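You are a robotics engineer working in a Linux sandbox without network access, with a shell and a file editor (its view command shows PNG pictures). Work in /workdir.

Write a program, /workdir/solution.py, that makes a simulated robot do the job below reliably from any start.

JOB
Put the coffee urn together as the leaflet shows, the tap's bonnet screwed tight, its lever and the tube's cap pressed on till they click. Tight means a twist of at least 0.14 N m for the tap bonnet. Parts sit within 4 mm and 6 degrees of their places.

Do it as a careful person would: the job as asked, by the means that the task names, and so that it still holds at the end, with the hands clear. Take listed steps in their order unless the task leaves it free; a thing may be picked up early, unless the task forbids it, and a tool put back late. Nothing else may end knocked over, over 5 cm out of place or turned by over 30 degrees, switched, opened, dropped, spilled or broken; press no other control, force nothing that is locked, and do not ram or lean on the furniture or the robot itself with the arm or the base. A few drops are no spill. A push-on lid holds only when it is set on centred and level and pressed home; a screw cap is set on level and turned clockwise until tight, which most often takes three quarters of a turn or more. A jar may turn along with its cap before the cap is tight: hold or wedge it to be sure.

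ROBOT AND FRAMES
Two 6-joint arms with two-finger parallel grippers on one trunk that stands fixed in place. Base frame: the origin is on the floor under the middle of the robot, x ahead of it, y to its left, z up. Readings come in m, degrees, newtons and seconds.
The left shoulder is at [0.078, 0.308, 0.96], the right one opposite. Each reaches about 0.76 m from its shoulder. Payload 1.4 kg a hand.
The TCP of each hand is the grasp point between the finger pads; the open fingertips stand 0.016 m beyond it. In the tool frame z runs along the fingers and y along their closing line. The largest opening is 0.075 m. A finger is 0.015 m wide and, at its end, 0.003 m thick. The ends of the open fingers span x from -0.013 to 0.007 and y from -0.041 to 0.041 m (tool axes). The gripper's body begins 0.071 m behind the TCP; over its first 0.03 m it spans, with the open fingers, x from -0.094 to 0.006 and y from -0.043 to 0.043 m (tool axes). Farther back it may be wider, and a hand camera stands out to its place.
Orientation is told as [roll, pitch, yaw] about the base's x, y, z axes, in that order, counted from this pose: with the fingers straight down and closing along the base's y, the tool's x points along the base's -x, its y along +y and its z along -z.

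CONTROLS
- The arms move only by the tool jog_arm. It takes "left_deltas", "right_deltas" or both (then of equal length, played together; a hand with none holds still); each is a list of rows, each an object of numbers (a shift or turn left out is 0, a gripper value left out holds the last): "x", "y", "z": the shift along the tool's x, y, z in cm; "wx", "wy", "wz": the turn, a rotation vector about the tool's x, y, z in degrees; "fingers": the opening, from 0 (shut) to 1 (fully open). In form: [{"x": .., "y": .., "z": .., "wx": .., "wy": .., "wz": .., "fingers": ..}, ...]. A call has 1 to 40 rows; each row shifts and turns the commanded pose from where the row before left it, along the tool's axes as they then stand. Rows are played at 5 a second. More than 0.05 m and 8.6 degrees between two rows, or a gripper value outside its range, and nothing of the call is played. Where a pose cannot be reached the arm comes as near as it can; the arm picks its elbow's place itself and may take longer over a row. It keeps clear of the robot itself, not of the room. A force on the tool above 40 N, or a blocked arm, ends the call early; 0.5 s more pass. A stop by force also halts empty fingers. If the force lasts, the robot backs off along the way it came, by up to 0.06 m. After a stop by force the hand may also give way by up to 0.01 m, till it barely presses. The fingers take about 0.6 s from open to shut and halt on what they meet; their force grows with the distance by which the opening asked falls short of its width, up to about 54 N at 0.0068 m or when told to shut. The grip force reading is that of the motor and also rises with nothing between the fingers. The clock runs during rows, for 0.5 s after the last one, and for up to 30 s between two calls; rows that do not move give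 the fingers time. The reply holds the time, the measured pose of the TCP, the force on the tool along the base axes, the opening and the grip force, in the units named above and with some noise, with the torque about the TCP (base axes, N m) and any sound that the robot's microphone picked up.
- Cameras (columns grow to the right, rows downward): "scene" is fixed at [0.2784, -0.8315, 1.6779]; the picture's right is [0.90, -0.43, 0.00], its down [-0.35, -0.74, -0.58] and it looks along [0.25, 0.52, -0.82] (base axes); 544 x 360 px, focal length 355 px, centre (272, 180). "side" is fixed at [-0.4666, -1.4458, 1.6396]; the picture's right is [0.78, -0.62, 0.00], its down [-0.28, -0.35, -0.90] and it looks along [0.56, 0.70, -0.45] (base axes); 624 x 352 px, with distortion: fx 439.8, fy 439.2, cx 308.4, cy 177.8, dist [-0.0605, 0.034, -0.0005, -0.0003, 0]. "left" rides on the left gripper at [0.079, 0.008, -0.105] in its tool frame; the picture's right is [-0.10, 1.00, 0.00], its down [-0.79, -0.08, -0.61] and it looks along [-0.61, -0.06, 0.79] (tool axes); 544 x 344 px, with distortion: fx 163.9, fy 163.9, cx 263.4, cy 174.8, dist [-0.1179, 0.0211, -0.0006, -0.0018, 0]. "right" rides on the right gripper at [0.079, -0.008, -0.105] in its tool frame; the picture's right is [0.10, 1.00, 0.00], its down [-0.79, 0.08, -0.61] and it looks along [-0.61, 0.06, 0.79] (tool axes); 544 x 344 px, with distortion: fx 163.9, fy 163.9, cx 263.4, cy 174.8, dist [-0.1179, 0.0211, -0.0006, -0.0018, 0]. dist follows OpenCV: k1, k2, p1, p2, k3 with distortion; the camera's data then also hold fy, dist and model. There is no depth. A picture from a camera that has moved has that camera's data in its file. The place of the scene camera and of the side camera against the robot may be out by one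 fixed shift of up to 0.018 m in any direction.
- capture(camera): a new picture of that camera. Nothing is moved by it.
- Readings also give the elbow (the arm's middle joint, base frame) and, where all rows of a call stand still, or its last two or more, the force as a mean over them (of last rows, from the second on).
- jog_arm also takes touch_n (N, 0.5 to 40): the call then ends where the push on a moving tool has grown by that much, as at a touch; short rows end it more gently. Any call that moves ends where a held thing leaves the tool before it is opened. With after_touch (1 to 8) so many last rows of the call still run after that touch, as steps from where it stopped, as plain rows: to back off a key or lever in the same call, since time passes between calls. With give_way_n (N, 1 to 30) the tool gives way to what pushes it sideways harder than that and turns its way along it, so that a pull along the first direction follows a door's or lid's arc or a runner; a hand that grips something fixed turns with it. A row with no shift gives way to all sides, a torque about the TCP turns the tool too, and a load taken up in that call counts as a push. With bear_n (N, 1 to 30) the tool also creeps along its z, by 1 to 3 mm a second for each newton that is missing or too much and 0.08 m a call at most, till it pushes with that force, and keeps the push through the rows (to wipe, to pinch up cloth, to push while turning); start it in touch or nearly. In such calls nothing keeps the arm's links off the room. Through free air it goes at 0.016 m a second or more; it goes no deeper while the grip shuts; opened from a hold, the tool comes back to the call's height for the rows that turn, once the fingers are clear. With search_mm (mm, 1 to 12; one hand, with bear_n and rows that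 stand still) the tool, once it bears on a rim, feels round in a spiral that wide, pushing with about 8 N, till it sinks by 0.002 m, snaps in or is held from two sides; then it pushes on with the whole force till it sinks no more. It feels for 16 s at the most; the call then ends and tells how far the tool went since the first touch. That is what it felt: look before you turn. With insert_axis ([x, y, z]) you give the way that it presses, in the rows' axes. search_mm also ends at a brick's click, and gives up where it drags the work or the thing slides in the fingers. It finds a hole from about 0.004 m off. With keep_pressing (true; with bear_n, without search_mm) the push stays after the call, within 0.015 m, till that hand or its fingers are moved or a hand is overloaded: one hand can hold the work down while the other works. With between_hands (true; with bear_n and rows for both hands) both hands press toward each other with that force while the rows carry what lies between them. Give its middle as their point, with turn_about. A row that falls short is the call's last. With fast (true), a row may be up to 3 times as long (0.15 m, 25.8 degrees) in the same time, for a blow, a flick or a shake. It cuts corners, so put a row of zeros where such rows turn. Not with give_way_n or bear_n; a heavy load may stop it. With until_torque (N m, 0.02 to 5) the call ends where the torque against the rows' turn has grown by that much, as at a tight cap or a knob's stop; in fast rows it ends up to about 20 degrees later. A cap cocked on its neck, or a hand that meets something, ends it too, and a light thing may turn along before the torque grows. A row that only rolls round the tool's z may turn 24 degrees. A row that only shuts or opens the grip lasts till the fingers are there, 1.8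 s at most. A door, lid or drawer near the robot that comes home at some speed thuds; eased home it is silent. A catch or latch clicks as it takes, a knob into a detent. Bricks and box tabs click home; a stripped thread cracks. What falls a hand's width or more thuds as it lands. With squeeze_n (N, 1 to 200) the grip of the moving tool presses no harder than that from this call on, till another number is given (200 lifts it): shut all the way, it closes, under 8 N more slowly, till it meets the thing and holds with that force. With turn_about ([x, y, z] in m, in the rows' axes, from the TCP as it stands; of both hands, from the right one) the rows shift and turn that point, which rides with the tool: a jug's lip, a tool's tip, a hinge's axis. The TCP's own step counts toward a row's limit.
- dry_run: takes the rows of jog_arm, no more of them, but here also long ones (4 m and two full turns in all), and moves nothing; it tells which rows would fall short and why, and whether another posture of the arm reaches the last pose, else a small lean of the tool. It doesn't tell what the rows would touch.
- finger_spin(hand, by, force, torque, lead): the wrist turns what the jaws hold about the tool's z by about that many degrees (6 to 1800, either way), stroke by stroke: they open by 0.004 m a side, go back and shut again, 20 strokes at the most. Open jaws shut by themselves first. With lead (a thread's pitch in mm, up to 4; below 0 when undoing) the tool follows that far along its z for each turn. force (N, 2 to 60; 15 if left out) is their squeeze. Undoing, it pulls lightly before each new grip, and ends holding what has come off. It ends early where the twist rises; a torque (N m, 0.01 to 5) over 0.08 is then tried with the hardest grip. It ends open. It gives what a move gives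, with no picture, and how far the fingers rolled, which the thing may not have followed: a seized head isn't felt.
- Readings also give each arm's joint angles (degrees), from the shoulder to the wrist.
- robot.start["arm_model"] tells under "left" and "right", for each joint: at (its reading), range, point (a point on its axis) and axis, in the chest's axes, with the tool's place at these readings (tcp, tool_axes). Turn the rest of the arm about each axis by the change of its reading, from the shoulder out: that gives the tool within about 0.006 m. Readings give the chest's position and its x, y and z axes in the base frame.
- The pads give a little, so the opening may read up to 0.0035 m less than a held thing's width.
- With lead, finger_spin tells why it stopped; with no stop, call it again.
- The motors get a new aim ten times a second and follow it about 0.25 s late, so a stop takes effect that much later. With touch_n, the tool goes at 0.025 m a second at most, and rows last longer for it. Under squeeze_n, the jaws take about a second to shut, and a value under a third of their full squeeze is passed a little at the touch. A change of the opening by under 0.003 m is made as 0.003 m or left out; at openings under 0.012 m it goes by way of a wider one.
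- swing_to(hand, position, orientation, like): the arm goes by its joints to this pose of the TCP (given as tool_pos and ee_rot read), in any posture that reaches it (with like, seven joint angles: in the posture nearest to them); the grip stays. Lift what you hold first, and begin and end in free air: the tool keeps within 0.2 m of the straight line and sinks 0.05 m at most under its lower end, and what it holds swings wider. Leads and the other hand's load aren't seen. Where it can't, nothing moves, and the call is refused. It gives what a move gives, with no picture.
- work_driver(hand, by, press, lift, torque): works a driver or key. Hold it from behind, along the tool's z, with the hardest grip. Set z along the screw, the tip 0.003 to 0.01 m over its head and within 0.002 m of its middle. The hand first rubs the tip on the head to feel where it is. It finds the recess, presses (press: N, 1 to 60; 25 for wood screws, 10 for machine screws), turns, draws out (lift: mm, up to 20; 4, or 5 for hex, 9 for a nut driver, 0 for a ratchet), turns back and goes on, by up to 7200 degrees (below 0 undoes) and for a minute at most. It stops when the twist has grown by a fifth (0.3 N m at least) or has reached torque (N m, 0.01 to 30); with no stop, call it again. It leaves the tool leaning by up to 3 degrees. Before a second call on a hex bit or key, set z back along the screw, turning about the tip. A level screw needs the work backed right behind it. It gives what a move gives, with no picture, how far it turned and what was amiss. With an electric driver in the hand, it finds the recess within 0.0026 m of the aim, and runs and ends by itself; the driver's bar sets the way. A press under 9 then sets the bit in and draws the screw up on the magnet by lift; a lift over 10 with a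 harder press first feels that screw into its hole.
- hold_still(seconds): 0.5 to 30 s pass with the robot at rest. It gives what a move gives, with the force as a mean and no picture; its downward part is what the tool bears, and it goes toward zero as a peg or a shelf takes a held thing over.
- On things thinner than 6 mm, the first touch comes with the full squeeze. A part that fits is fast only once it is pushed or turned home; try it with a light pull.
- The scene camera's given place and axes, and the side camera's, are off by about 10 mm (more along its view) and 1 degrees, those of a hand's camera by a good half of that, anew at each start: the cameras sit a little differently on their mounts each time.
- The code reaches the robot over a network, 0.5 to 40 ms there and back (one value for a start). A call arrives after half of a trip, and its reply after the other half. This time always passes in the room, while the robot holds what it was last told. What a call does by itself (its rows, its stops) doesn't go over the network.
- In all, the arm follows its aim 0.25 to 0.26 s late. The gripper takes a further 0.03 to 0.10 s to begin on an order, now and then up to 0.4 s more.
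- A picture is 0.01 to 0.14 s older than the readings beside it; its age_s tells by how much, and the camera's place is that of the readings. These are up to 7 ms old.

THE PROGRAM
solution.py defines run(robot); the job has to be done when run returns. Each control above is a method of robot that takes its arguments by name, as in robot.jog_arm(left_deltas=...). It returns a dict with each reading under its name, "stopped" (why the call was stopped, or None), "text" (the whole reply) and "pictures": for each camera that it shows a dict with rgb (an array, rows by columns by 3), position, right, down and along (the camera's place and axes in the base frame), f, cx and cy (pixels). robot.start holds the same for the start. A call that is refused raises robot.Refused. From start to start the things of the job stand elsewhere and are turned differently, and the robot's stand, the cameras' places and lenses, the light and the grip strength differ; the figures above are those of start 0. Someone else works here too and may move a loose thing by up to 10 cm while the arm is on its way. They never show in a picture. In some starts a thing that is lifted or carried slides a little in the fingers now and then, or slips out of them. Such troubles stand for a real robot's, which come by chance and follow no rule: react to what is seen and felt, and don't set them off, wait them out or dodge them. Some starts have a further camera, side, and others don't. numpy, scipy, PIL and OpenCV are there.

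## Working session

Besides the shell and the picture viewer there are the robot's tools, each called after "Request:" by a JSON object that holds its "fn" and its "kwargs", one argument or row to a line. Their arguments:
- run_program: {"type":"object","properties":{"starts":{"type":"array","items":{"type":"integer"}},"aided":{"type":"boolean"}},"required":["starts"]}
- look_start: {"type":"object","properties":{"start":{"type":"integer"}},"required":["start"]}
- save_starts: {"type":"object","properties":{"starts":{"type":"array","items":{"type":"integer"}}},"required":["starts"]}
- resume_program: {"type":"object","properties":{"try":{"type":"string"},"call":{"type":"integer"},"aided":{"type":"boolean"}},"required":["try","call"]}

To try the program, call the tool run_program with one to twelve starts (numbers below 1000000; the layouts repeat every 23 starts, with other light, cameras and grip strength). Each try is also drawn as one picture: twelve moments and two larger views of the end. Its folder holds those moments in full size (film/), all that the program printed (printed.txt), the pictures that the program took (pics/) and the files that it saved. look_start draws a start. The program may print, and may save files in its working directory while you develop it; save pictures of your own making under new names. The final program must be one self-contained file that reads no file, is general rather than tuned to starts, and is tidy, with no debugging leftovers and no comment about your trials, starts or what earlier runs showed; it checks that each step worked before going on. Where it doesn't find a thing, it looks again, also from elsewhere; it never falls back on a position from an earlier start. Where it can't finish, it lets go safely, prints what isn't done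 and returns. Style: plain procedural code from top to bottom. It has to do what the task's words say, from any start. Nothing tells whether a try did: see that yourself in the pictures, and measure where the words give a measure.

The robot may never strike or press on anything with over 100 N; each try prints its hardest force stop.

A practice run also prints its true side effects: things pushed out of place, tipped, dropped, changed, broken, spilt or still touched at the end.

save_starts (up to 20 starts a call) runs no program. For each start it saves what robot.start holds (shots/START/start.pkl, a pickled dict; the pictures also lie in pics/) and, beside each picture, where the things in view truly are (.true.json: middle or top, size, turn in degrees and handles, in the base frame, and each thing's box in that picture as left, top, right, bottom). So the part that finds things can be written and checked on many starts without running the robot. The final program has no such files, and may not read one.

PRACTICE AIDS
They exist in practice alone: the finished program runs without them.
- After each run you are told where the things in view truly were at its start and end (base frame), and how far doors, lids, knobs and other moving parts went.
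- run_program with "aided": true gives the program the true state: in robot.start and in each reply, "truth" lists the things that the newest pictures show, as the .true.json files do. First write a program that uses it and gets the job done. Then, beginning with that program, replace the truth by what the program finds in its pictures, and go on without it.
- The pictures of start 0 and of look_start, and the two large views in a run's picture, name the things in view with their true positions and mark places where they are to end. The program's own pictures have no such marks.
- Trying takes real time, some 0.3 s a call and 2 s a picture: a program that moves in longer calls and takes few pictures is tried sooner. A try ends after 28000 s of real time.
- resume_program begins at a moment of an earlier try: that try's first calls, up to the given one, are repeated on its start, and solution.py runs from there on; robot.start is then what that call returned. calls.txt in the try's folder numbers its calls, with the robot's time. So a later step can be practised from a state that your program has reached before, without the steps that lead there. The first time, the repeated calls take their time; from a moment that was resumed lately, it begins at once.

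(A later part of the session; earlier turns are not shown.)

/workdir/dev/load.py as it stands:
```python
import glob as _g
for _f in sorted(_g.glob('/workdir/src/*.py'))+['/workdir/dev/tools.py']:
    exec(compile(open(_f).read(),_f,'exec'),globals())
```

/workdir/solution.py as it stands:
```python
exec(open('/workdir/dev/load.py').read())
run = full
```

```bash
cd /workdir; wc -l src/*.py; cat dev/sm.sh; cat dev/nt.sh; cat dev/stub.sh
```

```text
  144 src/a_geometry.py
   57 src/b_shapes.py
  211 src/c_state.py
  250 src/d_vision.py
   87 src/d_vision2.py
  236 src/e_motion.py
  234 src/f_survey.py
  195 src/g_handle.py
  161 src/h_put.py
  117 src/i_urn.py
   75 src/j_main.py
 1767 total
#!/bin/bash
# dev/sm.sh RUN : the unusual notes only
for d in /workdir/runs/$1*; do echo "== ${d##*/}: $(grep -c lowered $d/notes.txt) lowered, $(grep -c 'URN TILT' $d/notes.txt) tilted looks, moves: $(grep -o '[a-z]*~[0-9.]* [0-9.]*' $d/notes.txt | tr '\n' ',')"
grep -v ' look \| orbit \| final \| TAKEN \| lowered \| aligned \| glided \| LET GO \| pressed True\|SURVEY' $d/notes.txt | sed -E 's/ est in urn//; s/true in urn //; s/stopped in row [0-9]+ \([a-z]+ hand\): /!/; s/the force on the to[^,]*//; s/array//g; s/ +/ /g; s/\[ /[/g; s/tap |coffee |sight |pump //g; s/([0-9]\.[0-9]{3})[0-9]+/\1/g' | cut -c1-${W:-230}; done
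#!/bin/bash
# dev/nt.sh RUN [from to] : notes; without a range the looks are left out
f=$(ls -d /workdir/runs/$1*|head -1)/notes.txt
if [ -z "$2" ]; then grep -v ' look \| orbit \| final \| glided ' $f; else awk -v a=$2 -v b=$3 '$1>=a && $1<=b' $f; fi | sed -E 's/ est in urn//; s/true in urn //; s/stopped in row [0-9]+ \([a-z]+ hand\): /!/; s/the force on the to.*//; s/ +/ /g; s/\[ /[/g; s/tap |coffee |sight |pump |urn lid/ /g' | cut -c1-${W:-210}
#!/bin/bash
printf "exec(open('/workdir/dev/load.py').read())\nrun = full\n" > /workdir/solution.py
```

```bash
cd /workdir; cat src/a_geometry.py src/b_shapes.py src/c_state.py
```

```text
"""Put the coffee urn together as the leaflet shows.

Poses are 4 x 4 matrices in the base frame (m), angles are in degrees, and the shapes of the things are given in mm.
"""
import cv2
import numpy as np
from scipy.ndimage import maximum_filter
from scipy.spatial import ConvexHull
from scipy.spatial.transform import Rotation

TABLE = 0.74
SIDE = {"left": 1, "right": -1}
OTHER = {"left": "right", "right": "left"}
UP = np.array([0.0, 0.0, 1.0])
OPEN = 0.075
RANDOM = np.random.default_rng(1)


# ---------------------------------------------------------------- poses

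def shift(x=0.0, y=0.0, z=0.0):
    x, y, z = np.broadcast_arrays(x, y, z)
    pose = np.tile(np.eye(4), x.shape + (1, 1))
    pose[..., 0, 3], pose[..., 1, 3], pose[..., 2, 3] = x, y, z
    return pose


def turn(axis, degrees):
    angle = np.radians(degrees)
    i, j = {"x": (1, 2), "y": (2, 0), "z": (0, 1)}[axis]
    pose = np.tile(np.eye(4), np.shape(angle) + (1, 1))
    pose[..., i, i] = pose[..., j, j] = np.cos(angle)
    pose[..., j, i], pose[..., i, j] = np.sin(angle), -np.sin(angle)
    return pose


def nudge(six):
    """The pose made of a shift (m) and a rotation vector (radians)."""
    pose = shift(six[..., 0], six[..., 1], six[..., 2])
    pose[..., :3, :3] = Rotation.from_rotvec(six[..., 3:]).as_matrix()
    return pose


def apart(a, b):
    """The shift and the rotation vector, in the axes of a, that lead from a to b."""
    step = inverse(a) @ b
    return np.concatenate([step[..., :3, 3], Rotation.from_matrix(step[..., :3, :3]).as_rotvec()], -1)


def inverse(pose):
    back = np.tile(np.eye(4), pose.shape[:-2] + (1, 1))
    back[..., :3, :3] = np.swapaxes(pose[..., :3, :3], -1, -2)
    back[..., :3, 3:] = -back[..., :3, :3] @ pose[..., :3, 3:]
    return back


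def carry(pose, points):
    return points @ np.swapaxes(pose[..., :3, :3], -1, -2) + pose[..., None, :3, 3]


def length(v):
    return np.linalg.norm(v, axis=-1)


def unit(v):
    return v / (length(v)[..., None] + 1e-12)


def bearing(v):
    return np.degrees(np.arctan2(v[..., 1], v[..., 0]))


def wrap(degrees):
    return (degrees + 180) % 360 - 180


def standing(x, y, yaw=0.0, z=TABLE):
    return shift(x, y, z) @ turn("z", yaw)


def pointing(heading, pitch=0.0, roll=0.0):
    """Tool axes: the camera looks toward the heading, and the fingers lean that way from straight down by the pitch."""
    return turn("z", heading) @ turn("y", 180 - np.asarray(pitch)) @ turn("z", roll)


# ---------------------------------------------------------------- arms

LOW = np.array([-148.0, -88.0, 22.0, -88.0, 2.0, -118.0])
HIGH = np.array([173.0, 118.0, 175.0, 88.0, 178.0, 118.0])
STIFFNESS = np.array([400.0, 400.0, 400.0, 15.0, 15.0, 15.0])
UPPER_ARM, FOREARM, WRIST = 0.264, (0.245, 0.06), 0.074
WRIST_TO_TOOL = turn("y", 180) @ shift(0.044, 0, 0.1663)


def shoulder(hand):
    return np.array([0.06, 0.3 * SIDE[hand], 0.96])


def links(hand, q):
    """The poses of upper arm, forearm, wrist and tool for joint angles q (one set or many)."""
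    s, q = SIDE[hand], np.moveaxis(np.asarray(q, float), -1, 0)
    upper = shift(*shoulder(hand)) @ turn("z", -s * q[0]) @ shift(0.02) @ turn("y", q[1])
    fore = upper @ shift(z=UPPER_ARM) @ turn("y", q[2] - 90)
    wrist = fore @ shift(FOREARM[0], 0, FOREARM[1]) @ turn("y", q[3] - 90) @ shift(z=-WRIST)
    return upper, fore, wrist, wrist @ turn("x", s * (q[4] - 90)) @ turn("z", s * q[5]) @ WRIST_TO_TOOL


def joints_for(hand, tool):
    """The joint angles at which the tool reads this pose (one or many); nan where it is too far."""
    s, flange = SIDE[hand], tool @ inverse(WRIST_TO_TOOL)
    centre = flange[..., :3, 3] - shoulder(hand)
    m = turn("z", -bearing(centre)) @ flange
    pitch = np.arctan2(m[..., 0, 2], m[..., 2, 2])
    out, up = length(centre[..., :2]) - 0.02 + WRIST * np.sin(pitch), centre[..., 2] + WRIST * np.cos(pitch)
    fore = np.hypot(*FOREARM)
    cosine = (out ** 2 + up ** 2 - UPPER_ARM ** 2 - fore ** 2) / (2 * UPPER_ARM * fore)
    bend = np.arccos(np.where(np.abs(cosine) <= 1, cosine, np.nan))
    lift = np.arctan2(out, up) - np.arctan2(fore * np.sin(bend), UPPER_ARM + fore * np.cos(bend))
    elbow = bend + np.arctan2(FOREARM[1], FOREARM[0])
    return np.degrees(np.stack([-s * np.radians(bearing(centre)), lift, elbow, pitch + np.pi - lift - elbow,
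                                np.pi / 2 - s * np.arcsin(np.clip(m[..., 1, 2], -1, 1)),
                                s * np.arctan2(m[..., 1, 0], m[..., 1, 1])], -1))


def slack(q):
    """Degrees left to the nearest joint limit."""
    return np.nan_to_num(np.minimum(q - LOW, HIGH - q).min(-1), nan=-99.0)


def hand_balls(width):
    """Balls (x, y, z, radius in the tool's axes) that make up the fingers, the gripper and the camera."""
    balls = [(72, 0, -112, 25), (80, 0, -120, 20), (45, 0, -124, 11), (20, 0, -124, 11), (-44, 0, -118, 32), (-44, 0, -148, 32)]
    balls += [(x, y, -84, 17) for x in (-78, -55, -32, -10) for y in (-28, 0, 28)] + [(-4, y, -68, 10) for y in (-36, -18, 0, 18, 36)]
    for z in (14.5, 8, 1, -7, -17, -29, -42, -55):
        half = 1.5 + 0.15 * (14.5 - z)
        back, front = np.interp(z, [-60, -4, 16], [-65, -13, -5]), np.interp(z, [-4, 16], [7, 4])
        balls += [(x, s * (500 * width + half), z, half) for x in np.linspace(back + half, front - half, 3) for s in (-1, 1)]
    return np.array(balls) / 1000


ARM_BALLS = [np.array(b) / 1000 for b in (
    [(0, 0, z, 48) for z in (0, 66, 132, 198, 264)],
    [(x, 0, 60, 40) for x in (45, 95, 145, 195, 245)],
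    [(0, 0, 0, 36), (30, 0, 0, 36), (62, 0, 0, 35), (45, 0, 45, 35)])]


# ---------------------------------------------------------------- the things

# How the inside of an edge looks against its outside: weights on the step in red, green and blue going outward.
DARK, PALE, GREY, RED, DEEP_RED, BLUE, ANY = range(7)
CUES = np.array([[1 / 3, 1 / 3, 1 / 3], [-0.7, 0, 0], [-0.8, 1.3, -0.5], [-0.8, 0.8, 0], [-0.4, 1, 0], [0, 1.5, -1.5], [0, 0, 0]], np.float32)


def tube(radius, z0, z1, bore=0.0, at=np.eye(4), **edges):
    """A round solid. Its edges that show: sides, top and bottom (against the background), lip (all the top),
    collar (the near half of the top), hole, bead (a rolled rim), band (a painted ring)."""
    return dict(at=at @ shift(z=(z0 + z1) / 2000), size=np.array([radius, radius, (z1 - z0) / 2, radius, bore or -999]) / 1000, edges=edges)


def block(half_x, half_y, z0, z1, at=np.eye(4), **edges):
    """A square solid. Its edges that show: sides and top (against the background), lip (all the top)."""
    return dict(at=at @ shift(z=(z0 + z1) / 2000), size=np.array([half_x, half_y, (z1 - z0) / 2, 9999, -999]) / 1000, edges=edges)


def all_round(cue):
    return dict(sides=cue, top=cue, bottom=cue)


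URN, BOARD, PLUNGER, SPRING, BONNET, LEVER = "coffee urn", "tap parts board", "tap plunger", "tap spring", "tap bonnet", "tap lever"
GLASS, CAP, STEM, BASKET, SPREADER, LID = "sight tube", "tube cap", "pump stem", "coffee basket", "spreader plate", "urn lid"
LEAFLET = "leaflet"
TAP, GAUGE = shift(0.165), shift(0.0705, 0.1)
ALONG_X, ALONG_Y = turn("y", 90), turn("x", -90)
URN_BODY = [tube(91.8, 257.5, 260.3, 86, bead=ANY), tube(88, 54, 257.5, 86), tube(93.2, 0, 54, sides=DARK, bottom=DARK, collar=DARK)]
SHAPES = {
    URN: URN_BODY + [tube(15, 73, 114.6, 11, at=TAP, sides=DARK, top=DARK), tube(6.6, 47.1, 66, at=TAP, sides=DARK, bottom=DARK),
                     tube(11, 66, 76, at=TAP), tube(8, 86, 152, at=shift(z=0.085) @ ALONG_X),
                     tube(11.7, 221, 246, 7, at=GAUGE), tube(11.7, 70, 97, 7, at=GAUGE)]
    + [block(12, 4, z, z + 9, at=turn("z", bearing(GAUGE[:2, 3])) @ shift(0.099)) for z in (76, 226)]
    + [tube(6.1, -25, 25, at=shift(0, s * 0.122, 0.2158) @ ALONG_X, sides=DARK) for s in (-1, 1)]
    + [tube(6.1, -14, 14, at=shift(x, s * 0.103, 0.2158) @ ALONG_Y, sides=DARK) for s in (-1, 1) for x in (-0.031, 0.031)],
    BOARD: [block(110, 25, 0, 22.2, lip=PALE)],
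    PLUNGER: [tube(10, 5, 18.7, sides=RED, top=RED), tube(8, 0, 5, bottom=RED), tube(4.6, 18.7, 53.5, sides=ANY, top=ANY)],
    SPRING: [tube(7.8, 0, 16, 5.5, **all_round(DARK))],
    LEVER: [tube(9.7, 0, 15.4, sides=RED, bottom=RED), block(4.3, 7.9, 15.4, 28, sides=RED), block(4.3, 9.1, 28, 40, sides=RED),
            block(4.3, 10.4, 40, 52, sides=RED, top=RED)],
    GLASS: [tube(6, 0, 175, sides=BLUE, top=BLUE)],
    BONNET: [tube(20.9, 0, 17.8, **all_round(DARK))],
    CAP: [tube(14.6, 0, 24, **all_round(DARK))],
    STEM: [tube(27.4, 0, 10.2, lip=PALE), tube(4.9, 10.2, 190, sides=ANY, top=ANY), tube(13, 110, 112.6, lip=ANY)],
    BASKET: [tube(70.6, 60, 62.7, 66, lip=GREY), tube(69.3, 2, 60, 66), tube(66, 0, 3), tube(9, 3, 70.5, 5.2, hole=DARK)],
    SPREADER: [tube(71.6, 0, 3.8, lip=PALE), tube(15.2, 3.8, 16, 9.2, hole=DARK)],
    LID: [tube(94.3, 0, 11.6, lip=GREY), tube(60, 11.6, 20), tube(30, 20, 25), tube(9, 25, 33.4), tube(16.9, 33.4, 48, **all_round(DARK))],
    LEAFLET: [block(210, 149, -3, 0, at=shift(z=0.002) @ turn("x", 62) @ shift(0, 0.149), lip=PALE), block(210, 25, 0, 250, at=shift(0, 0.17))],
}
UP_CLOSE = {GLASS: [tube(6, 0, 175, **all_round(BLUE))] + [tube(6, z - 1, z + 1, band=RED) for z in np.linspace(44, 131.8, 5)],
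            BASKET: [tube(70.3, 59.8, 62.3, 67.1, lip=ANY, hole=DARK), tube(9, 3, 70.4, 4.7, hole=DARK)],
            LID: [tube(94.4, 0, 12, lip=ANY), tube(17, 33.5, 47.5, **all_round(DARK))]}
IN_HAND = {**UP_CLOSE, LEVER: [tube(9.7, 0, 15.4, bottom=DEEP_RED)], BASKET: [tube(69.6, 1.7, 60, sides=ANY, bottom=ANY)]}
ON_BOARD = {PLUNGER: shift(-0.085, 0, 0.022), SPRING: shift(-0.03, 0, 0.022), LEVER: standing(0.028, 0, 90, 0.022), GLASS: shift(0.085, 0, 0.004)}
SURROUNDINGS = [block(3000, 3000, -500, 0, at=shift(z=TABLE)), block(170, 400, -500, 0, at=shift(0, 0, 0.91))]


# ---------------------------------------------------------------- what the program knows
#
# One Kalman filter holds the poses of the things together with the errors of the arms and the cameras. Every
# picture corrects both, so the arms grow more exact as they work.

NOW = {}      # the robot, its newest readings and joint angles, the filter's covariance
POSE = {}     # name -> pose in the axes of what carries it
ON = {}       # name -> the thing or hand that carries it; None for the room
BENT = {}     # "<hand> joints", "<hand> sag" -> six joint errors in degrees
HELD = {}     # hand -> thing
ASTRAY = set()  # the things that are not where POSE has them
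SLOTS = list(SHAPES) + ["scene camera", "side camera"] + [f"{hand} {part}" for hand in SIDE for part in ("base", "joints", "sag", "drift", "camera")]
SLOT = {name: slice(6 * k, 6 * k + 6) for k, name in enumerate(SLOTS)}


class Trouble(Exception):
    """A step did not work."""


def doubt(across, up, tilt, spin):
    """The covariance of a pose from its standard deviations in mm and degrees."""
    return np.diag(np.r_[np.array([across, across, up]) / 1000, np.radians([tilt, tilt, spin])] ** 2)


DRIFT = doubt(0.8, 0.8, 0.15, 0.15)


def set_doubt(name, covariance):
    NOW["doubt"][SLOT[name], :] = NOW["doubt"][:, SLOT[name]] = 0
    NOW["doubt"][SLOT[name], SLOT[name]] = covariance


def add_doubt(name, covariance):
    NOW["doubt"][SLOT[name], SLOT[name]] += covariance


def believe(name, pose, covariance, on=None):
    POSE[name], ON[name] = pose, on
    set_doubt(name, covariance)


def doubt_the_robot():
    """Forget how well the arms and cameras are known."""
    for hand in SIDE:
        set_doubt(f"{hand} base", doubt(7, 4, 0.8, 0.3))
        set_doubt(f"{hand} joints", np.diag(np.square([0.7, 0.8, 0.8, 2.5, 2.5, 3.5])))
        set_doubt(f"{hand} sag", np.eye(6) * 0.5 ** 2)
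        set_doubt(f"{hand} drift", DRIFT)
        set_doubt(f"{hand} camera", doubt(4, 5, 0.6, 0.6))


def call(control, **arguments):
    try:
        reply = getattr(NOW["robot"], control)(**arguments)
    except NOW["robot"].Refused as refusal:
        raise Trouble(f"{control} was refused: {refusal}")
    if "left_tool_pos" in reply:
        take_readings(reply)
    NOW["clicks"] += any(line.startswith("heard") and ("snap" in line or "click" in line) for line in reply["text"].splitlines())
    return reply


def take_readings(reply):
    NOW["reading"] = reply
    for hand in SIDE:
        q = joints_for(hand, read_tool(hand))
        set_angles(hand, q if q[2] > 30 else np.delete(reading(hand, "joint angles"), 2))


def set_angles(hand, q):
    """The arm stands at q now. What was learnt of its local error fades with the way it has come."""
    keep, slot = np.exp(-length(q - NOW.get(hand, q)) / 40), SLOT[f"{hand} drift"]
    POSE[f"{hand} drift"] = nudge(keep * apart(np.eye(4), POSE[f"{hand} drift"]))
    NOW["doubt"][slot, :] *= keep
    NOW["doubt"][:, slot] *= keep
    add_doubt(f"{hand} drift", (1 - keep ** 2) * DRIFT)
    NOW[hand] = q


def reading(hand, name):
    return np.array(NOW["reading"][f"{hand}_{name}"], float)


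def read_tool(hand):
    roll, pitch, yaw = reading(hand, "ee_rot")
    return shift(*reading(hand, "tool_pos")) @ turn("z", yaw) @ turn("y", pitch) @ turn("x", roll) @ turn("y", 180)


def angles(hand):
    return NOW[hand]


def opening(hand):
    return float(reading(hand, "gripper_width"))


def levers(q):
    """How the six sag figures bend the six joints at angles q."""
    a = np.radians(q)
    upper, fore, wrist = np.sin(a[..., 1]), np.sin(a[..., 1] + a[..., 2]), np.sin(a[..., 1] + a[..., 2] + a[..., 3])
    matrix = np.zeros(a.shape + (6,))
    for k, (joint, lever) in enumerate([(1, upper), (1, fore), (2, fore), (2, wrist), (3, wrist), (4, np.cos(a[..., 4]))]):
        matrix[..., joint, k] = lever
    return matrix


def true_tool(hand, q):
    """Where the tool truly is when the joints read q."""
    bent = q + BENT[f"{hand} joints"] + levers(q) @ BENT[f"{hand} sag"]
    return POSE[f"{hand} base"] @ shift(*-shoulder(hand)) @ links(hand, bent)[3] @ POSE[f"{hand} drift"]


def tool_pose(hand):
    return true_tool(hand, angles(hand))


def aim(hand, tool):
    """The joint readings at which the tool truly has this pose (one or many); nan where it is too far."""
    q = joints_for(hand, shift(*shoulder(hand)) @ inverse(POSE[f"{hand} base"]) @ tool @ inverse(POSE[f"{hand} drift"])) - BENT[f"{hand} joints"]
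    return q - levers(q) @ BENT[f"{hand} sag"]


def as_read(hand, tool):
    """The pose to command so that the tool truly gets this one."""
    q = aim(hand, tool)
    return links(hand, q)[3] if np.isfinite(q).all() else tool @ inverse(tool_pose(hand)) @ read_tool(hand)


def pose_of(name):
    if name is None:
        return np.eye(4)
    return tool_pose(name) if name in SIDE else pose_of(ON[name]) @ POSE[name]


def sure(name):
    return name is None or name in SIDE or name in POSE and name not in ASTRAY and sure(ON[name])


def adjoint(pose):
    matrix = np.kron(np.eye(2), pose[:3, :3])
    matrix[:3, 3:] = np.cross(pose[:3, 3], pose[:3, :3].T).T
    return matrix


def influence(name):
    """How the errors in the filter move this thing, camera or tool, in its own axes."""
    matrix = np.zeros((6, 6 * len(SLOTS)))
    if name in SIDE:
        q, tool = angles(name), tool_pose(name)
        by_joint = apart(tool, true_tool(name, q + 0.01 * np.eye(6))).T / 0.01
        matrix[:, SLOT[f"{name} base"]] = adjoint(inverse(tool) @ POSE[f"{name} base"])
        matrix[:, SLOT[f"{name} joints"]], matrix[:, SLOT[f"{name} sag"]] = by_joint, by_joint @ levers(q)
        matrix[:, SLOT[f"{name} drift"]] = np.eye(6)
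    elif name is not None:
        matrix = adjoint(inverse(POSE[name])) @ influence(ON[name])
        matrix[:, SLOT[name]] += np.eye(6)
    return matrix


def relative(origin, name):
    """The pose of one against the other, and how the errors in the filter move it."""
    pose = inverse(pose_of(origin)) @ pose_of(name)
    return pose, influence(name) - adjoint(inverse(pose)) @ influence(origin)


def hand_over(name, carrier):
    """From now on the thing moves with this hand or thing."""
    change = np.eye(6 * len(SLOTS))
    POSE[name], change[SLOT[name]] = relative(carrier, name)
    ON[name], NOW["doubt"] = carrier, change @ NOW["doubt"] @ change.T


def correct(origin, name, measured, weight, ahead=0.0):
    """Take in a measurement of one against the other, given as a pose and a small step ahead of it.
    The weight is the inverse of its covariance and may be singular."""
    done = np.zeros(6 * len(SLOTS))
    for _ in range(3):
        pose, matrix = relative(origin, name)
        gain = NOW["doubt"] @ matrix.T @ np.linalg.solve(weight @ matrix @ NOW["doubt"] @ matrix.T + np.eye(6), weight)
        step = gain @ (matrix @ done - apart(measured, pose) + ahead) - done
        done += step
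        for key in POSE:
            POSE[key] = POSE[key] @ nudge(step[SLOT[key]])
        for key in BENT:
            BENT[key] = BENT[key] + step[SLOT[key]]
    NOW["doubt"] -= gain @ matrix @ NOW["doubt"]
    NOW["doubt"] = (NOW["doubt"] + NOW["doubt"].T) / 2


def camera_place(picture):
    pose = shift(*picture["position"])
    pose[:3, :3] = Rotation.from_matrix(np.c_[picture["right"], picture["down"], picture["along"]]).as_matrix()
    return pose


def begin(robot):
    for store in (NOW, POSE, ON, BENT, HELD, ASTRAY):
        store.clear()
    NOW.update(robot=robot, clicks=0, doubt=np.zeros((6 * len(SLOTS),) * 2))
    for hand in SIDE:
        POSE[f"{hand} base"], POSE[f"{hand} drift"] = shift(*shoulder(hand)), np.eye(4)
        BENT[f"{hand} joints"], BENT[f"{hand} sag"] = np.zeros(6), np.zeros(6)
    take_readings(robot.start)
    for camera, picture in robot.start["pictures"].items():
        if camera in SIDE:
            POSE[f"{camera} camera"], ON[f"{camera} camera"] = inverse(read_tool(camera)) @ camera_place(picture), camera
        elif f"{camera} camera" in SLOT:
            believe(f"{camera} camera", camera_place(picture), doubt(13, 18, 1, 1))
    doubt_the_robot()
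```

```bash
cd /workdir; cat src/g_handle.py src/h_put.py
```

```text
# ---------------------------------------------------------------- taking hold

# Where the pads hold a thing: height on its axis, its width there, how far beyond the TCP (mm); and the squeeze (N).
GRIPS = {PLUNGER: (48, 9.2, 9, 40), SPRING: (11.5, 16.6, 11, 50), BONNET: (11.5, 42.5, 11, 40), LEVER: (11, 19.4, 11, 50), GLASS: (169, 12, 10, 45),
         CAP: (16, 29.2, 8, 50), STEM: (181, 9.8, 7, 50), BASKET: (62, 18, 7, 50), SPREADER: (13.5, 31.5, 12, 40), LID: (41, 35, 9, 50)}
PITCHES, HEADINGS = np.r_[0:50:5, 50:65:2.5, 65:81:5], np.arange(0.0, 360, 10)


def grip(name, heading, pitch):
    """The tool's pose in the axes of a thing that it holds."""
    height, _, beyond, _ = GRIPS[name]
    return shift(z=height / 1000) @ pointing(heading, pitch) @ shift(0.002, 0, -beyond / 1000)


def all_holds(name):
    """By pitch and heading."""
    return grip(name, HEADINGS[None, :], PITCHES[:, None])


def gape(name):
    """The opening with which the fingers go round a thing."""
    return GRIPS[name][1] / 1000 + 0.016


def backed(tool, distance):
    """The tool drawn back, half along the fingers and half upward."""
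    result = tool.copy()
    result[..., :3, 3] += distance * unit(UP - tool[..., :3, 2])
    return result


def ease(hand, tools, solids, width):
    """How comfortably the arm passes through each row of tool poses: up to 2, and below 0 where it cannot."""
    q = aim(hand, tools)
    joints = slack(q).min(-1)
    merit, able = np.full(joints.shape, -1.0), joints > 3
    if able.any():
        balls = hand_balls(width)
        far = length(balls[:, :3]) > 0.045 + width / 4
        body, tips = (clearance(hand, q[able].reshape(-1, 6), solids, b).reshape(-1, q.shape[-2]).min(1) for b in (balls[far], balls[~far]))
        twist = (np.abs(q[able][:, 0, 4] - 90) + np.abs(q[able][:, 0, 5])) / 1000
        merit[able] = np.where((body > 0.004) & (tips > 0.001), np.minimum(joints[able] / 25, 1) + np.minimum(body / 0.025, 1) - twist, -1)
    return merit


def ease_of_taking(hand, name, pose, holds):
    """For a thing that stands at this pose."""
    tools = pose @ holds
    return ease(hand, np.stack([tools, shift(z=0.035) @ tools, backed(tools, 0.045)], -3), room({name: pose}), gape(name))


def varied(merit):
    """After a setback, chance has a say among the good choices."""
    return merit + (merit > 0.5) * RANDOM.uniform(0, 0.15 * NOW["setbacks"], merit.shape)


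def approach(hand, name, hold, width):
    """Go, looking twice on the way, till the open fingers stand round a thing."""
    def goal():
        return pose_of(name) @ hold

    park(OTHER[hand], 45)
    set_fingers(hand, width)
    views = aim(hand, np.array([backed(goal(), far) @ turn("y", -more) for far in (0.13, 0.1, 0.07) for more in (0, 15)] + [backed(goal(), 0.045)]))
    travel(hand, views[np.argmax(np.minimum(clearance(hand, views, room(), tool_balls(hand)), 0.02))])
    expect(hand, name)
    travel(hand, aim(hand, backed(goal(), 0.04)), 0.01)
    expect(hand, name)
    glide(hand, backed(goal(), 0.008))
    glide(hand, goal())


def seat_in_fingers(hand, name):
    """The pads have centred the thing and set it square to their closing line."""
    hand_over(name, hand)
    HELD[hand], height = name, GRIPS[name][0] / 1000
    closing = POSE[name][1, :3]
    lean = unit(np.cross(UP, closing))
    centred = POSE[name] @ shift(z=height) @ nudge(np.r_[0, 0, 0, -closing[2] * lean]) @ shift(z=-height)
    centred[1, 3] = 0
    fixed = np.array([np.r_[closing, 0, 0, 0] / 0.0002, np.r_[0, 0, 0, lean] / 0.005])
    add_doubt(name, doubt(0.5, 0.5, 1, 0) + 400 * np.linalg.pinv(fixed.T @ fixed))
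    correct(hand, name, centred, fixed.T @ fixed)


def holding(hand):
    return abs(1000 * opening(hand) - GRIPS[HELD[hand]][1] + 1) < 4


def check_hold(hand):
    """If the thing has slipped out, it is to be sought below the hand."""
    if not holding(hand):
        name = HELD[hand]
        ASTRAY.add(name)
        believe(name, upright(pose_of(name)), doubt(20, 0.3, 0.1, 0))
        let_go(hand, None)
        raise Trouble(f"the {name} has slipped out of the {hand} hand")


def take(hand, name, hold):
    approach(hand, name, hold, gape(name))
    set_fingers(hand, 0, squeeze_n=GRIPS[name][3])
    seat_in_fingers(hand, name)
    check_hold(hand)
    glide(hand, shift(z=0.035) @ tool_pose(hand), 0.012)
    check_hold(hand)
    look(hand, name)


def let_go(hand, carrier):
    name = HELD.pop(hand)
    hand_over(name, carrier)
    set_fingers(hand, gape(name))
    slide(hand, backed(tool_pose(hand), 0.045))


def upright(pose):
    return standing(pose[0, 3], pose[1, 3], bearing(pose[:, 0]))


def leave_standing(hand):
    name = HELD[hand]
    let_go(hand, None)
    believe(name, upright(POSE[name]), doubt(4, 0.3, 0.1, 3 * (name == LEVER)))
    expect(hand, name)


def set_down(hand, spots):
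    """Stand the held thing on the first of these spots that suits the hold."""
    name = HELD[hand]
    for spot in [shift(z=drop) @ spot for drop in (0, 0.008, 0.02, 0.04) for spot in spots[:40]]:
        merit = ease_of_taking(hand, name, spot, turn("z", HEADINGS) @ inverse(POSE[name]))
        if merit.max() > 0.5:
            break
    else:
        raise Trouble(f"there is no free place for the {name}")
    spot = spot @ turn("z", HEADINGS[merit.argmax()])
    travel(hand, aim(hand, shift(z=0.035) @ spot @ inverse(POSE[name])))
    check_hold(hand)
    look(hand, name)
    glide(hand, shift(z=0.008) @ spot @ inverse(POSE[name]))
    lower(hand, shift(z=-0.002) @ spot @ inverse(POSE[name]))
    leave_standing(hand)


def free_spots(name, hands, keep_off=()):
    """Places on the table for a thing, the best first: far from all others and from the balls to keep off, and handy for these hands."""
    radius = length(SKINS[name][:, :2]).max()
    spots = standing(*np.mgrid[0:1:0.02, -1:1:0.02].reshape(2, -1))
    reach = np.array([length(spots[:, :2, 3] - shoulder(hand)[:2]) for hand in hands])
    usable = (on_table(spots[:, :3, 3]) > min(radius - 0.01, 0.045)) & (reach.min(0) > 0.27) & (reach.max(0) < 0.62)
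    spots, reach = spots[usable], reach[:, usable]
    axis = spots[:, None, :3, 3] + UP * np.array([0.01, 0.06, 0.11])[:, None]
    others = solids_of({other: pose for other, pose in placed_things().items() if other != name})
    gap = distances(others, axis).min(1)
    for ball in keep_off:
        gap = np.minimum(gap, length(axis - ball[:3]).min(1) - ball[3])
    gap -= max(radius + 0.012, 0.04)
    order = np.argsort(np.abs(reach - 0.44).max(0) - 4 * np.minimum(gap, 0.05))
    return spots[order[gap[order] > 0]]


def set_aside(name, also_for=(), keep_off=()):
    """Move a thing to a free place, where these hands can take it too. False if there is no way."""
    for hand in sorted(SIDE, key=lambda hand: length(pose_of(name)[:3, 3] - shoulder(hand))):
        taking = ease_of_taking(hand, name, pose_of(name), all_holds(name))
        spots = free_spots(name, {hand, *also_for}, keep_off)
        for k, spot in enumerate(spots[:12] if taking.max() > 0 else ()):
            merit = varied(np.minimum(taking, ease_of_taking(hand, name, spot, all_holds(name)).max(1, keepdims=True)) + 0.1 * taking)
            if merit.max() > 0.5:
                take(hand, name, all_holds(name).reshape(-1, 4, 4)[merit.argmax()])
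                set_down(hand, spots[k:])
                return True
    return False


def stroke_lid_near():
    """Stroke the lid a little toward the nearer hand: the fingertips catch at the foot of its dome. False if there is no way."""
    pose = pose_of(LID)
    hand = min(SIDE, key=lambda hand: length(pose[:3, 3] - shoulder(hand)))
    way = unit((shoulder(hand) - pose[:3, 3]) * [1, 1, 0])
    headings, pitches = np.reshape(np.meshgrid(np.arange(-30, 31, 10), PITCHES), (2, -1))
    holds = turn("z", bearing(way) - bearing(pose[:, 0])) @ shift(0.07, 0, 0.021) @ pointing(180 + headings, pitches) @ shift(-0.004, 0, -0.016)
    merit = ease_of_taking(hand, LID, pose, holds) - (pitches + np.abs(headings)) / 200
    if merit.max() < 0 or distances(room({LID: None}), carry(shift(*(0.015 * way + 0.012 * UP)) @ pose, SKINS[LID])).min() < 0.005:
        return False
    approach(hand, LID, holds[merit.argmax()], 0.014)
    lower(hand, shift(z=-0.007) @ tool_pose(hand))
    tow(hand, shift(*np.linspace(0 * way, 0.045 * way, 9).T) @ tool_pose(hand), -13)
    believe(LID, shift(*0.008 * way) @ pose_of(LID), doubt(5, 0.3, 0.1, 0))
    glide(hand, backed(tool_pose(hand), 0.07))
    expect(hand, LID)
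    return True


# ---------------------------------------------------------------- putting in

# Where a part ends, in the urn's axes; how far above that it meets its guide, and how far above it is let go or worked home (mm).
SEATS = {PLUNGER: (TAP @ shift(z=0.078), 36, 2), SPRING: (TAP @ shift(z=0.097), 35, 18), BONNET: (TAP @ shift(z=0.1025), 29.5, 5),
         LEVER: (TAP @ shift(z=0.1205), 11.5, 4), GLASS: (GAUGE @ shift(z=0.083), 164, 8), CAP: (GAUGE @ shift(z=0.238), 21, 7),
         STEM: (shift(z=0.05), 15, 2), BASKET: (shift(z=0.162), 80, 5), SPREADER: (shift(z=0.224), 16, 3), LID: (shift(z=0.251), 12, 1)}
ON_TAP = (PLUNGER, SPRING, BONNET, LEVER)
FASTENED = (BONNET, LEVER, CAP)
THREAD, TWIST = 0.002, 0.28   # the bonnet's pitch (m); twice the twist that it needs (N m), as the joints' friction blurs the reading
# Where a part is offered, try after try: ahead of the hand and to its left (mm). A part that bears on a rim creeps ahead.
OFFERS = [(-0.5, 0), (-2, 0), (1, 0), (-0.5, 1.5), (-0.5, -1.5), (-3.5, 0)]


def ease_of_putting(hand, name, holds):
    """For holds given as the tool's pose in the axes of the seat."""
    seat, mouth, free = SEATS[name]
    low, high = (pose_of(URN) @ seat @ shift(z=up / 1000) @ holds for up in (free, mouth + 20))
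    return ease(hand, np.stack([low, high, backed(low, 0.045)], -3), room({name: None}), GRIPS[name][1] / 1000 + 0.012)


def ease_by_spin(hand):
    """For the part in the hand, turned on its seat by each of the HEADINGS."""
    name = HELD[hand]
    merit = ease_of_putting(hand, name, turn("z", HEADINGS) @ inverse(POSE[name]))
    return np.where((name != LEVER) | (HEADINGS % 180 == 0), merit, -1)


def best_hold(hand, name):
    """The hold with which the hand best takes the part and puts it in; how well it can do both, and each alone."""
    holds = all_holds(name)
    taking, putting = ease_of_taking(hand, name, pose_of(name), holds), ease_of_putting(hand, name, holds)
    if name == BONNET:
        putting = np.minimum(putting, (putting > 1).sum(1, keepdims=True) / 8)
    putting = np.maximum(putting, np.roll(putting, len(HEADINGS) // 2, 1)) if name == LEVER else putting.max(1, keepdims=True)
    merit = varied(np.minimum(taking, putting) + 0.1 * (taking + putting) - 0.005 * np.abs(PITCHES[:, None] - 30))
    return dict(hold=holds.reshape(-1, 4, 4)[merit.argmax()], both=merit.max(), taking=taking.max(), putting=putting.max())


def over_seat(name, spin, up):
    """The tool's pose that holds the part so many mm over its seat."""
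    return pose_of(URN) @ SEATS[name][0] @ turn("z", spin) @ shift(z=up / 1000) @ inverse(POSE[name])


def off_seat(name):
    """How far the part's axis passes beside the mouth of its guide, how far the part is above its seat (mm), and its tilt (degrees)."""
    seat, mouth, _ = SEATS[name]
    axis, foot = (inverse(seat) @ relative(URN, name)[0])[:3, 2:].T * [[1], [1000]]
    return length(foot[:2] + (mouth - foot[2]) * axis[:2]), foot[2], np.degrees(np.arccos(min(axis[2], 1)))


def press_home(hand, clicks):
    """Press down harder and harder, taking out any push to the side, till there is one more click; then ease off."""
    start, ordered, idle, push = angles(hand), read_tool(hand), reading(hand, "ft_force"), -8 * UP
    for _ in range(9):
        target = pushing(hand, start, push)
        stopped, ordered = jog(hand, rows_along([ordered, target]) + [{}] * 2)["stopped"], target
        felt = reading(hand, "ft_force") - idle
        if stopped or NOW["clicks"] > clicks or felt[2] > 28:
            break
        push = push + [0.7 * felt[0], 0.7 * felt[1], -5]
    if not stopped:
        jog(hand, rows_along([ordered, read_tool(hand)]) + [{}])
    return NOW["clicks"] > clicks


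def orbit(hand, name, degrees, drop=0.0, **options):
    """Swing the hand round the thing's upright axis; gives the degrees that it went, and why it stopped."""
    start, count = tool_pose(hand), int(abs(degrees) / 8) + 1
    axis = shift(*pose_of(name)[:3, 3])
    poses = [as_read(hand, axis @ turn("z", degrees * k / count) @ shift(z=-drop * k / count) @ inverse(axis) @ start) for k in range(1, count + 1)]
    reply = jog(hand, rows_along([read_tool(hand)] + poses) + [{}], **options)
    return wrap(bearing((tool_pose(hand) @ inverse(start))[:, 0]) - degrees / 2) + degrees / 2, reply["stopped"]


def screw_tight(hand, spin):
    """Turn the bonnet clockwise, stroke by stroke, till the twist stops the hand twice running.
    If that comes too soon, the bonnet sits cocked and is turned off again."""
    free = ease_by_spin(hand)
    free = np.roll(free, -int(spin / 10)) > 0.6 * free.max()
    first, last = 10 * (np.argmin(free[:10].tolist() + [False]) - 1), -10 * np.argmin(free[:-10:-1].tolist() + [False])
    at, total, stops, undoing = 0.0, 0.0, 0, False
    while first != last and -60 < total < 1800 and stops < 5:
        went, stopped = orbit(hand, BONNET, last - at, THREAD * (at - last) / 360, until_torque=2 * TWIST if undoing else TWIST)
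        at, total = at + went, total - went
        stops = (stops + 1 if abs(went) < 30 else 1) if stopped else 0
        if stops == 2 and not undoing:
            if total > 800:
                return True
            first, last, undoing = last, first, True
        set_fingers(hand, gape(BONNET))
        at += orbit(hand, BONNET, first - at)[0]
        slide(hand, over_seat(BONNET, spin + at, max(0, 5.7 - 1000 * THREAD * total / 360)))
        set_fingers(hand, 0, squeeze_n=30)
    return False


def offer(hand, spin, aside, level):
    """Line the part up, so many mm over its seat, and lower it. True if it has gone into its guide."""
    name, shares = HELD[hand], []
    free = SEATS[name][2]
    aside = shift(*carry(turn("z", bearing(tool_pose(hand)[:, 1]) - 90), np.r_[aside, 0][None] / 1000)[0])
    for up in (12, 7, 4):
        check_hold(hand)
        shares.append(look(hand, name, URN))
        if ease_by_spin(hand)[HEADINGS == spin] < 0:
            return False
        glide(hand, aside @ over_seat(name, spin, level + up))
    if all(share[URN] < ABSENT for share in shares):
        lose(URN)
    if shares[-1][name] < ABSENT:
        return False
    glide(hand, aside @ over_seat(name, spin, level + 2.5))
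    for up in [*np.arange(level - 45, free + 15, -45), free]:
        lower(hand, aside @ over_seat(name, spin, up))
        check_hold(hand)
        absent = look(hand, name, URN)[name] < ABSENT
        beside, above, tilt = off_seat(name)
        if absent or beside > 4 or tilt > 6 or above > up + 4:
            return False
    return True


def leave_on_seat(hand, spin):
    """Let go of the part. If it is loose and shows from outside, see that it stays."""
    name = HELD[hand]
    let_go(hand, URN)
    believe(name, SEATS[name][0] @ turn("z", spin), doubt(0.7, 0.7, 0.7, 2 * (name == LEVER)), URN)
    if look(hand, URN, name)[name] < ABSENT and name in (PLUNGER, GLASS, LID):
        if not sight(hand, name, (pose_of(name) @ shift(z=GRIPS[name][0] / 1000))[:3, 3], angles(hand), ABSENT):
            hand_over(name, None)
            lose(name)


def put_in(hand):
    """Fit the part in the hand to the urn. False if it does not go in as it is held."""
    name, merit = HELD[hand], varied(ease_by_spin(hand))
    spin, (seat, mouth, _) = HEADINGS[merit.argmax()], SEATS[name]
    if merit.max() < 0:
        return False
    park(OTHER[hand], 45)
    point, level = np.r_[(pose_of(URN) @ seat)[:2, 3], TABLE + (0.14 if name in ON_TAP else 0.26)], mouth
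    if not sight(hand, URN, point, aim(hand, over_seat(name, spin, level + 20)), SEEN):
        lose(URN)
    travel(hand, aim(hand, over_seat(name, spin, level + 20)))
    for aside in OFFERS:
        clicks = NOW["clicks"]
        done = offer(hand, spin, aside, level) or name in (LEVER, CAP) and NOW["clicks"] > clicks
        if done and name in FASTENED:
            done = screw_tight(hand, spin) if name == BONNET else press_home(hand, clicks)
            add_doubt(URN, doubt(2, 0, 0, 2))
        if done:
            leave_on_seat(hand, spin)
            return True
        add_doubt(URN, doubt(1, 0, 0, 1))
        beside, above, _ = off_seat(name)
        level = mouth - 30 if above < mouth - 40 and beside < 6 else mouth
        glide(hand, shift(z=(level + 20 - above) / 1000) @ tool_pose(hand), 0.006)
    glide(hand, shift(z=(mouth - level) / 1000) @ tool_pose(hand), 0.006)
    return False
```

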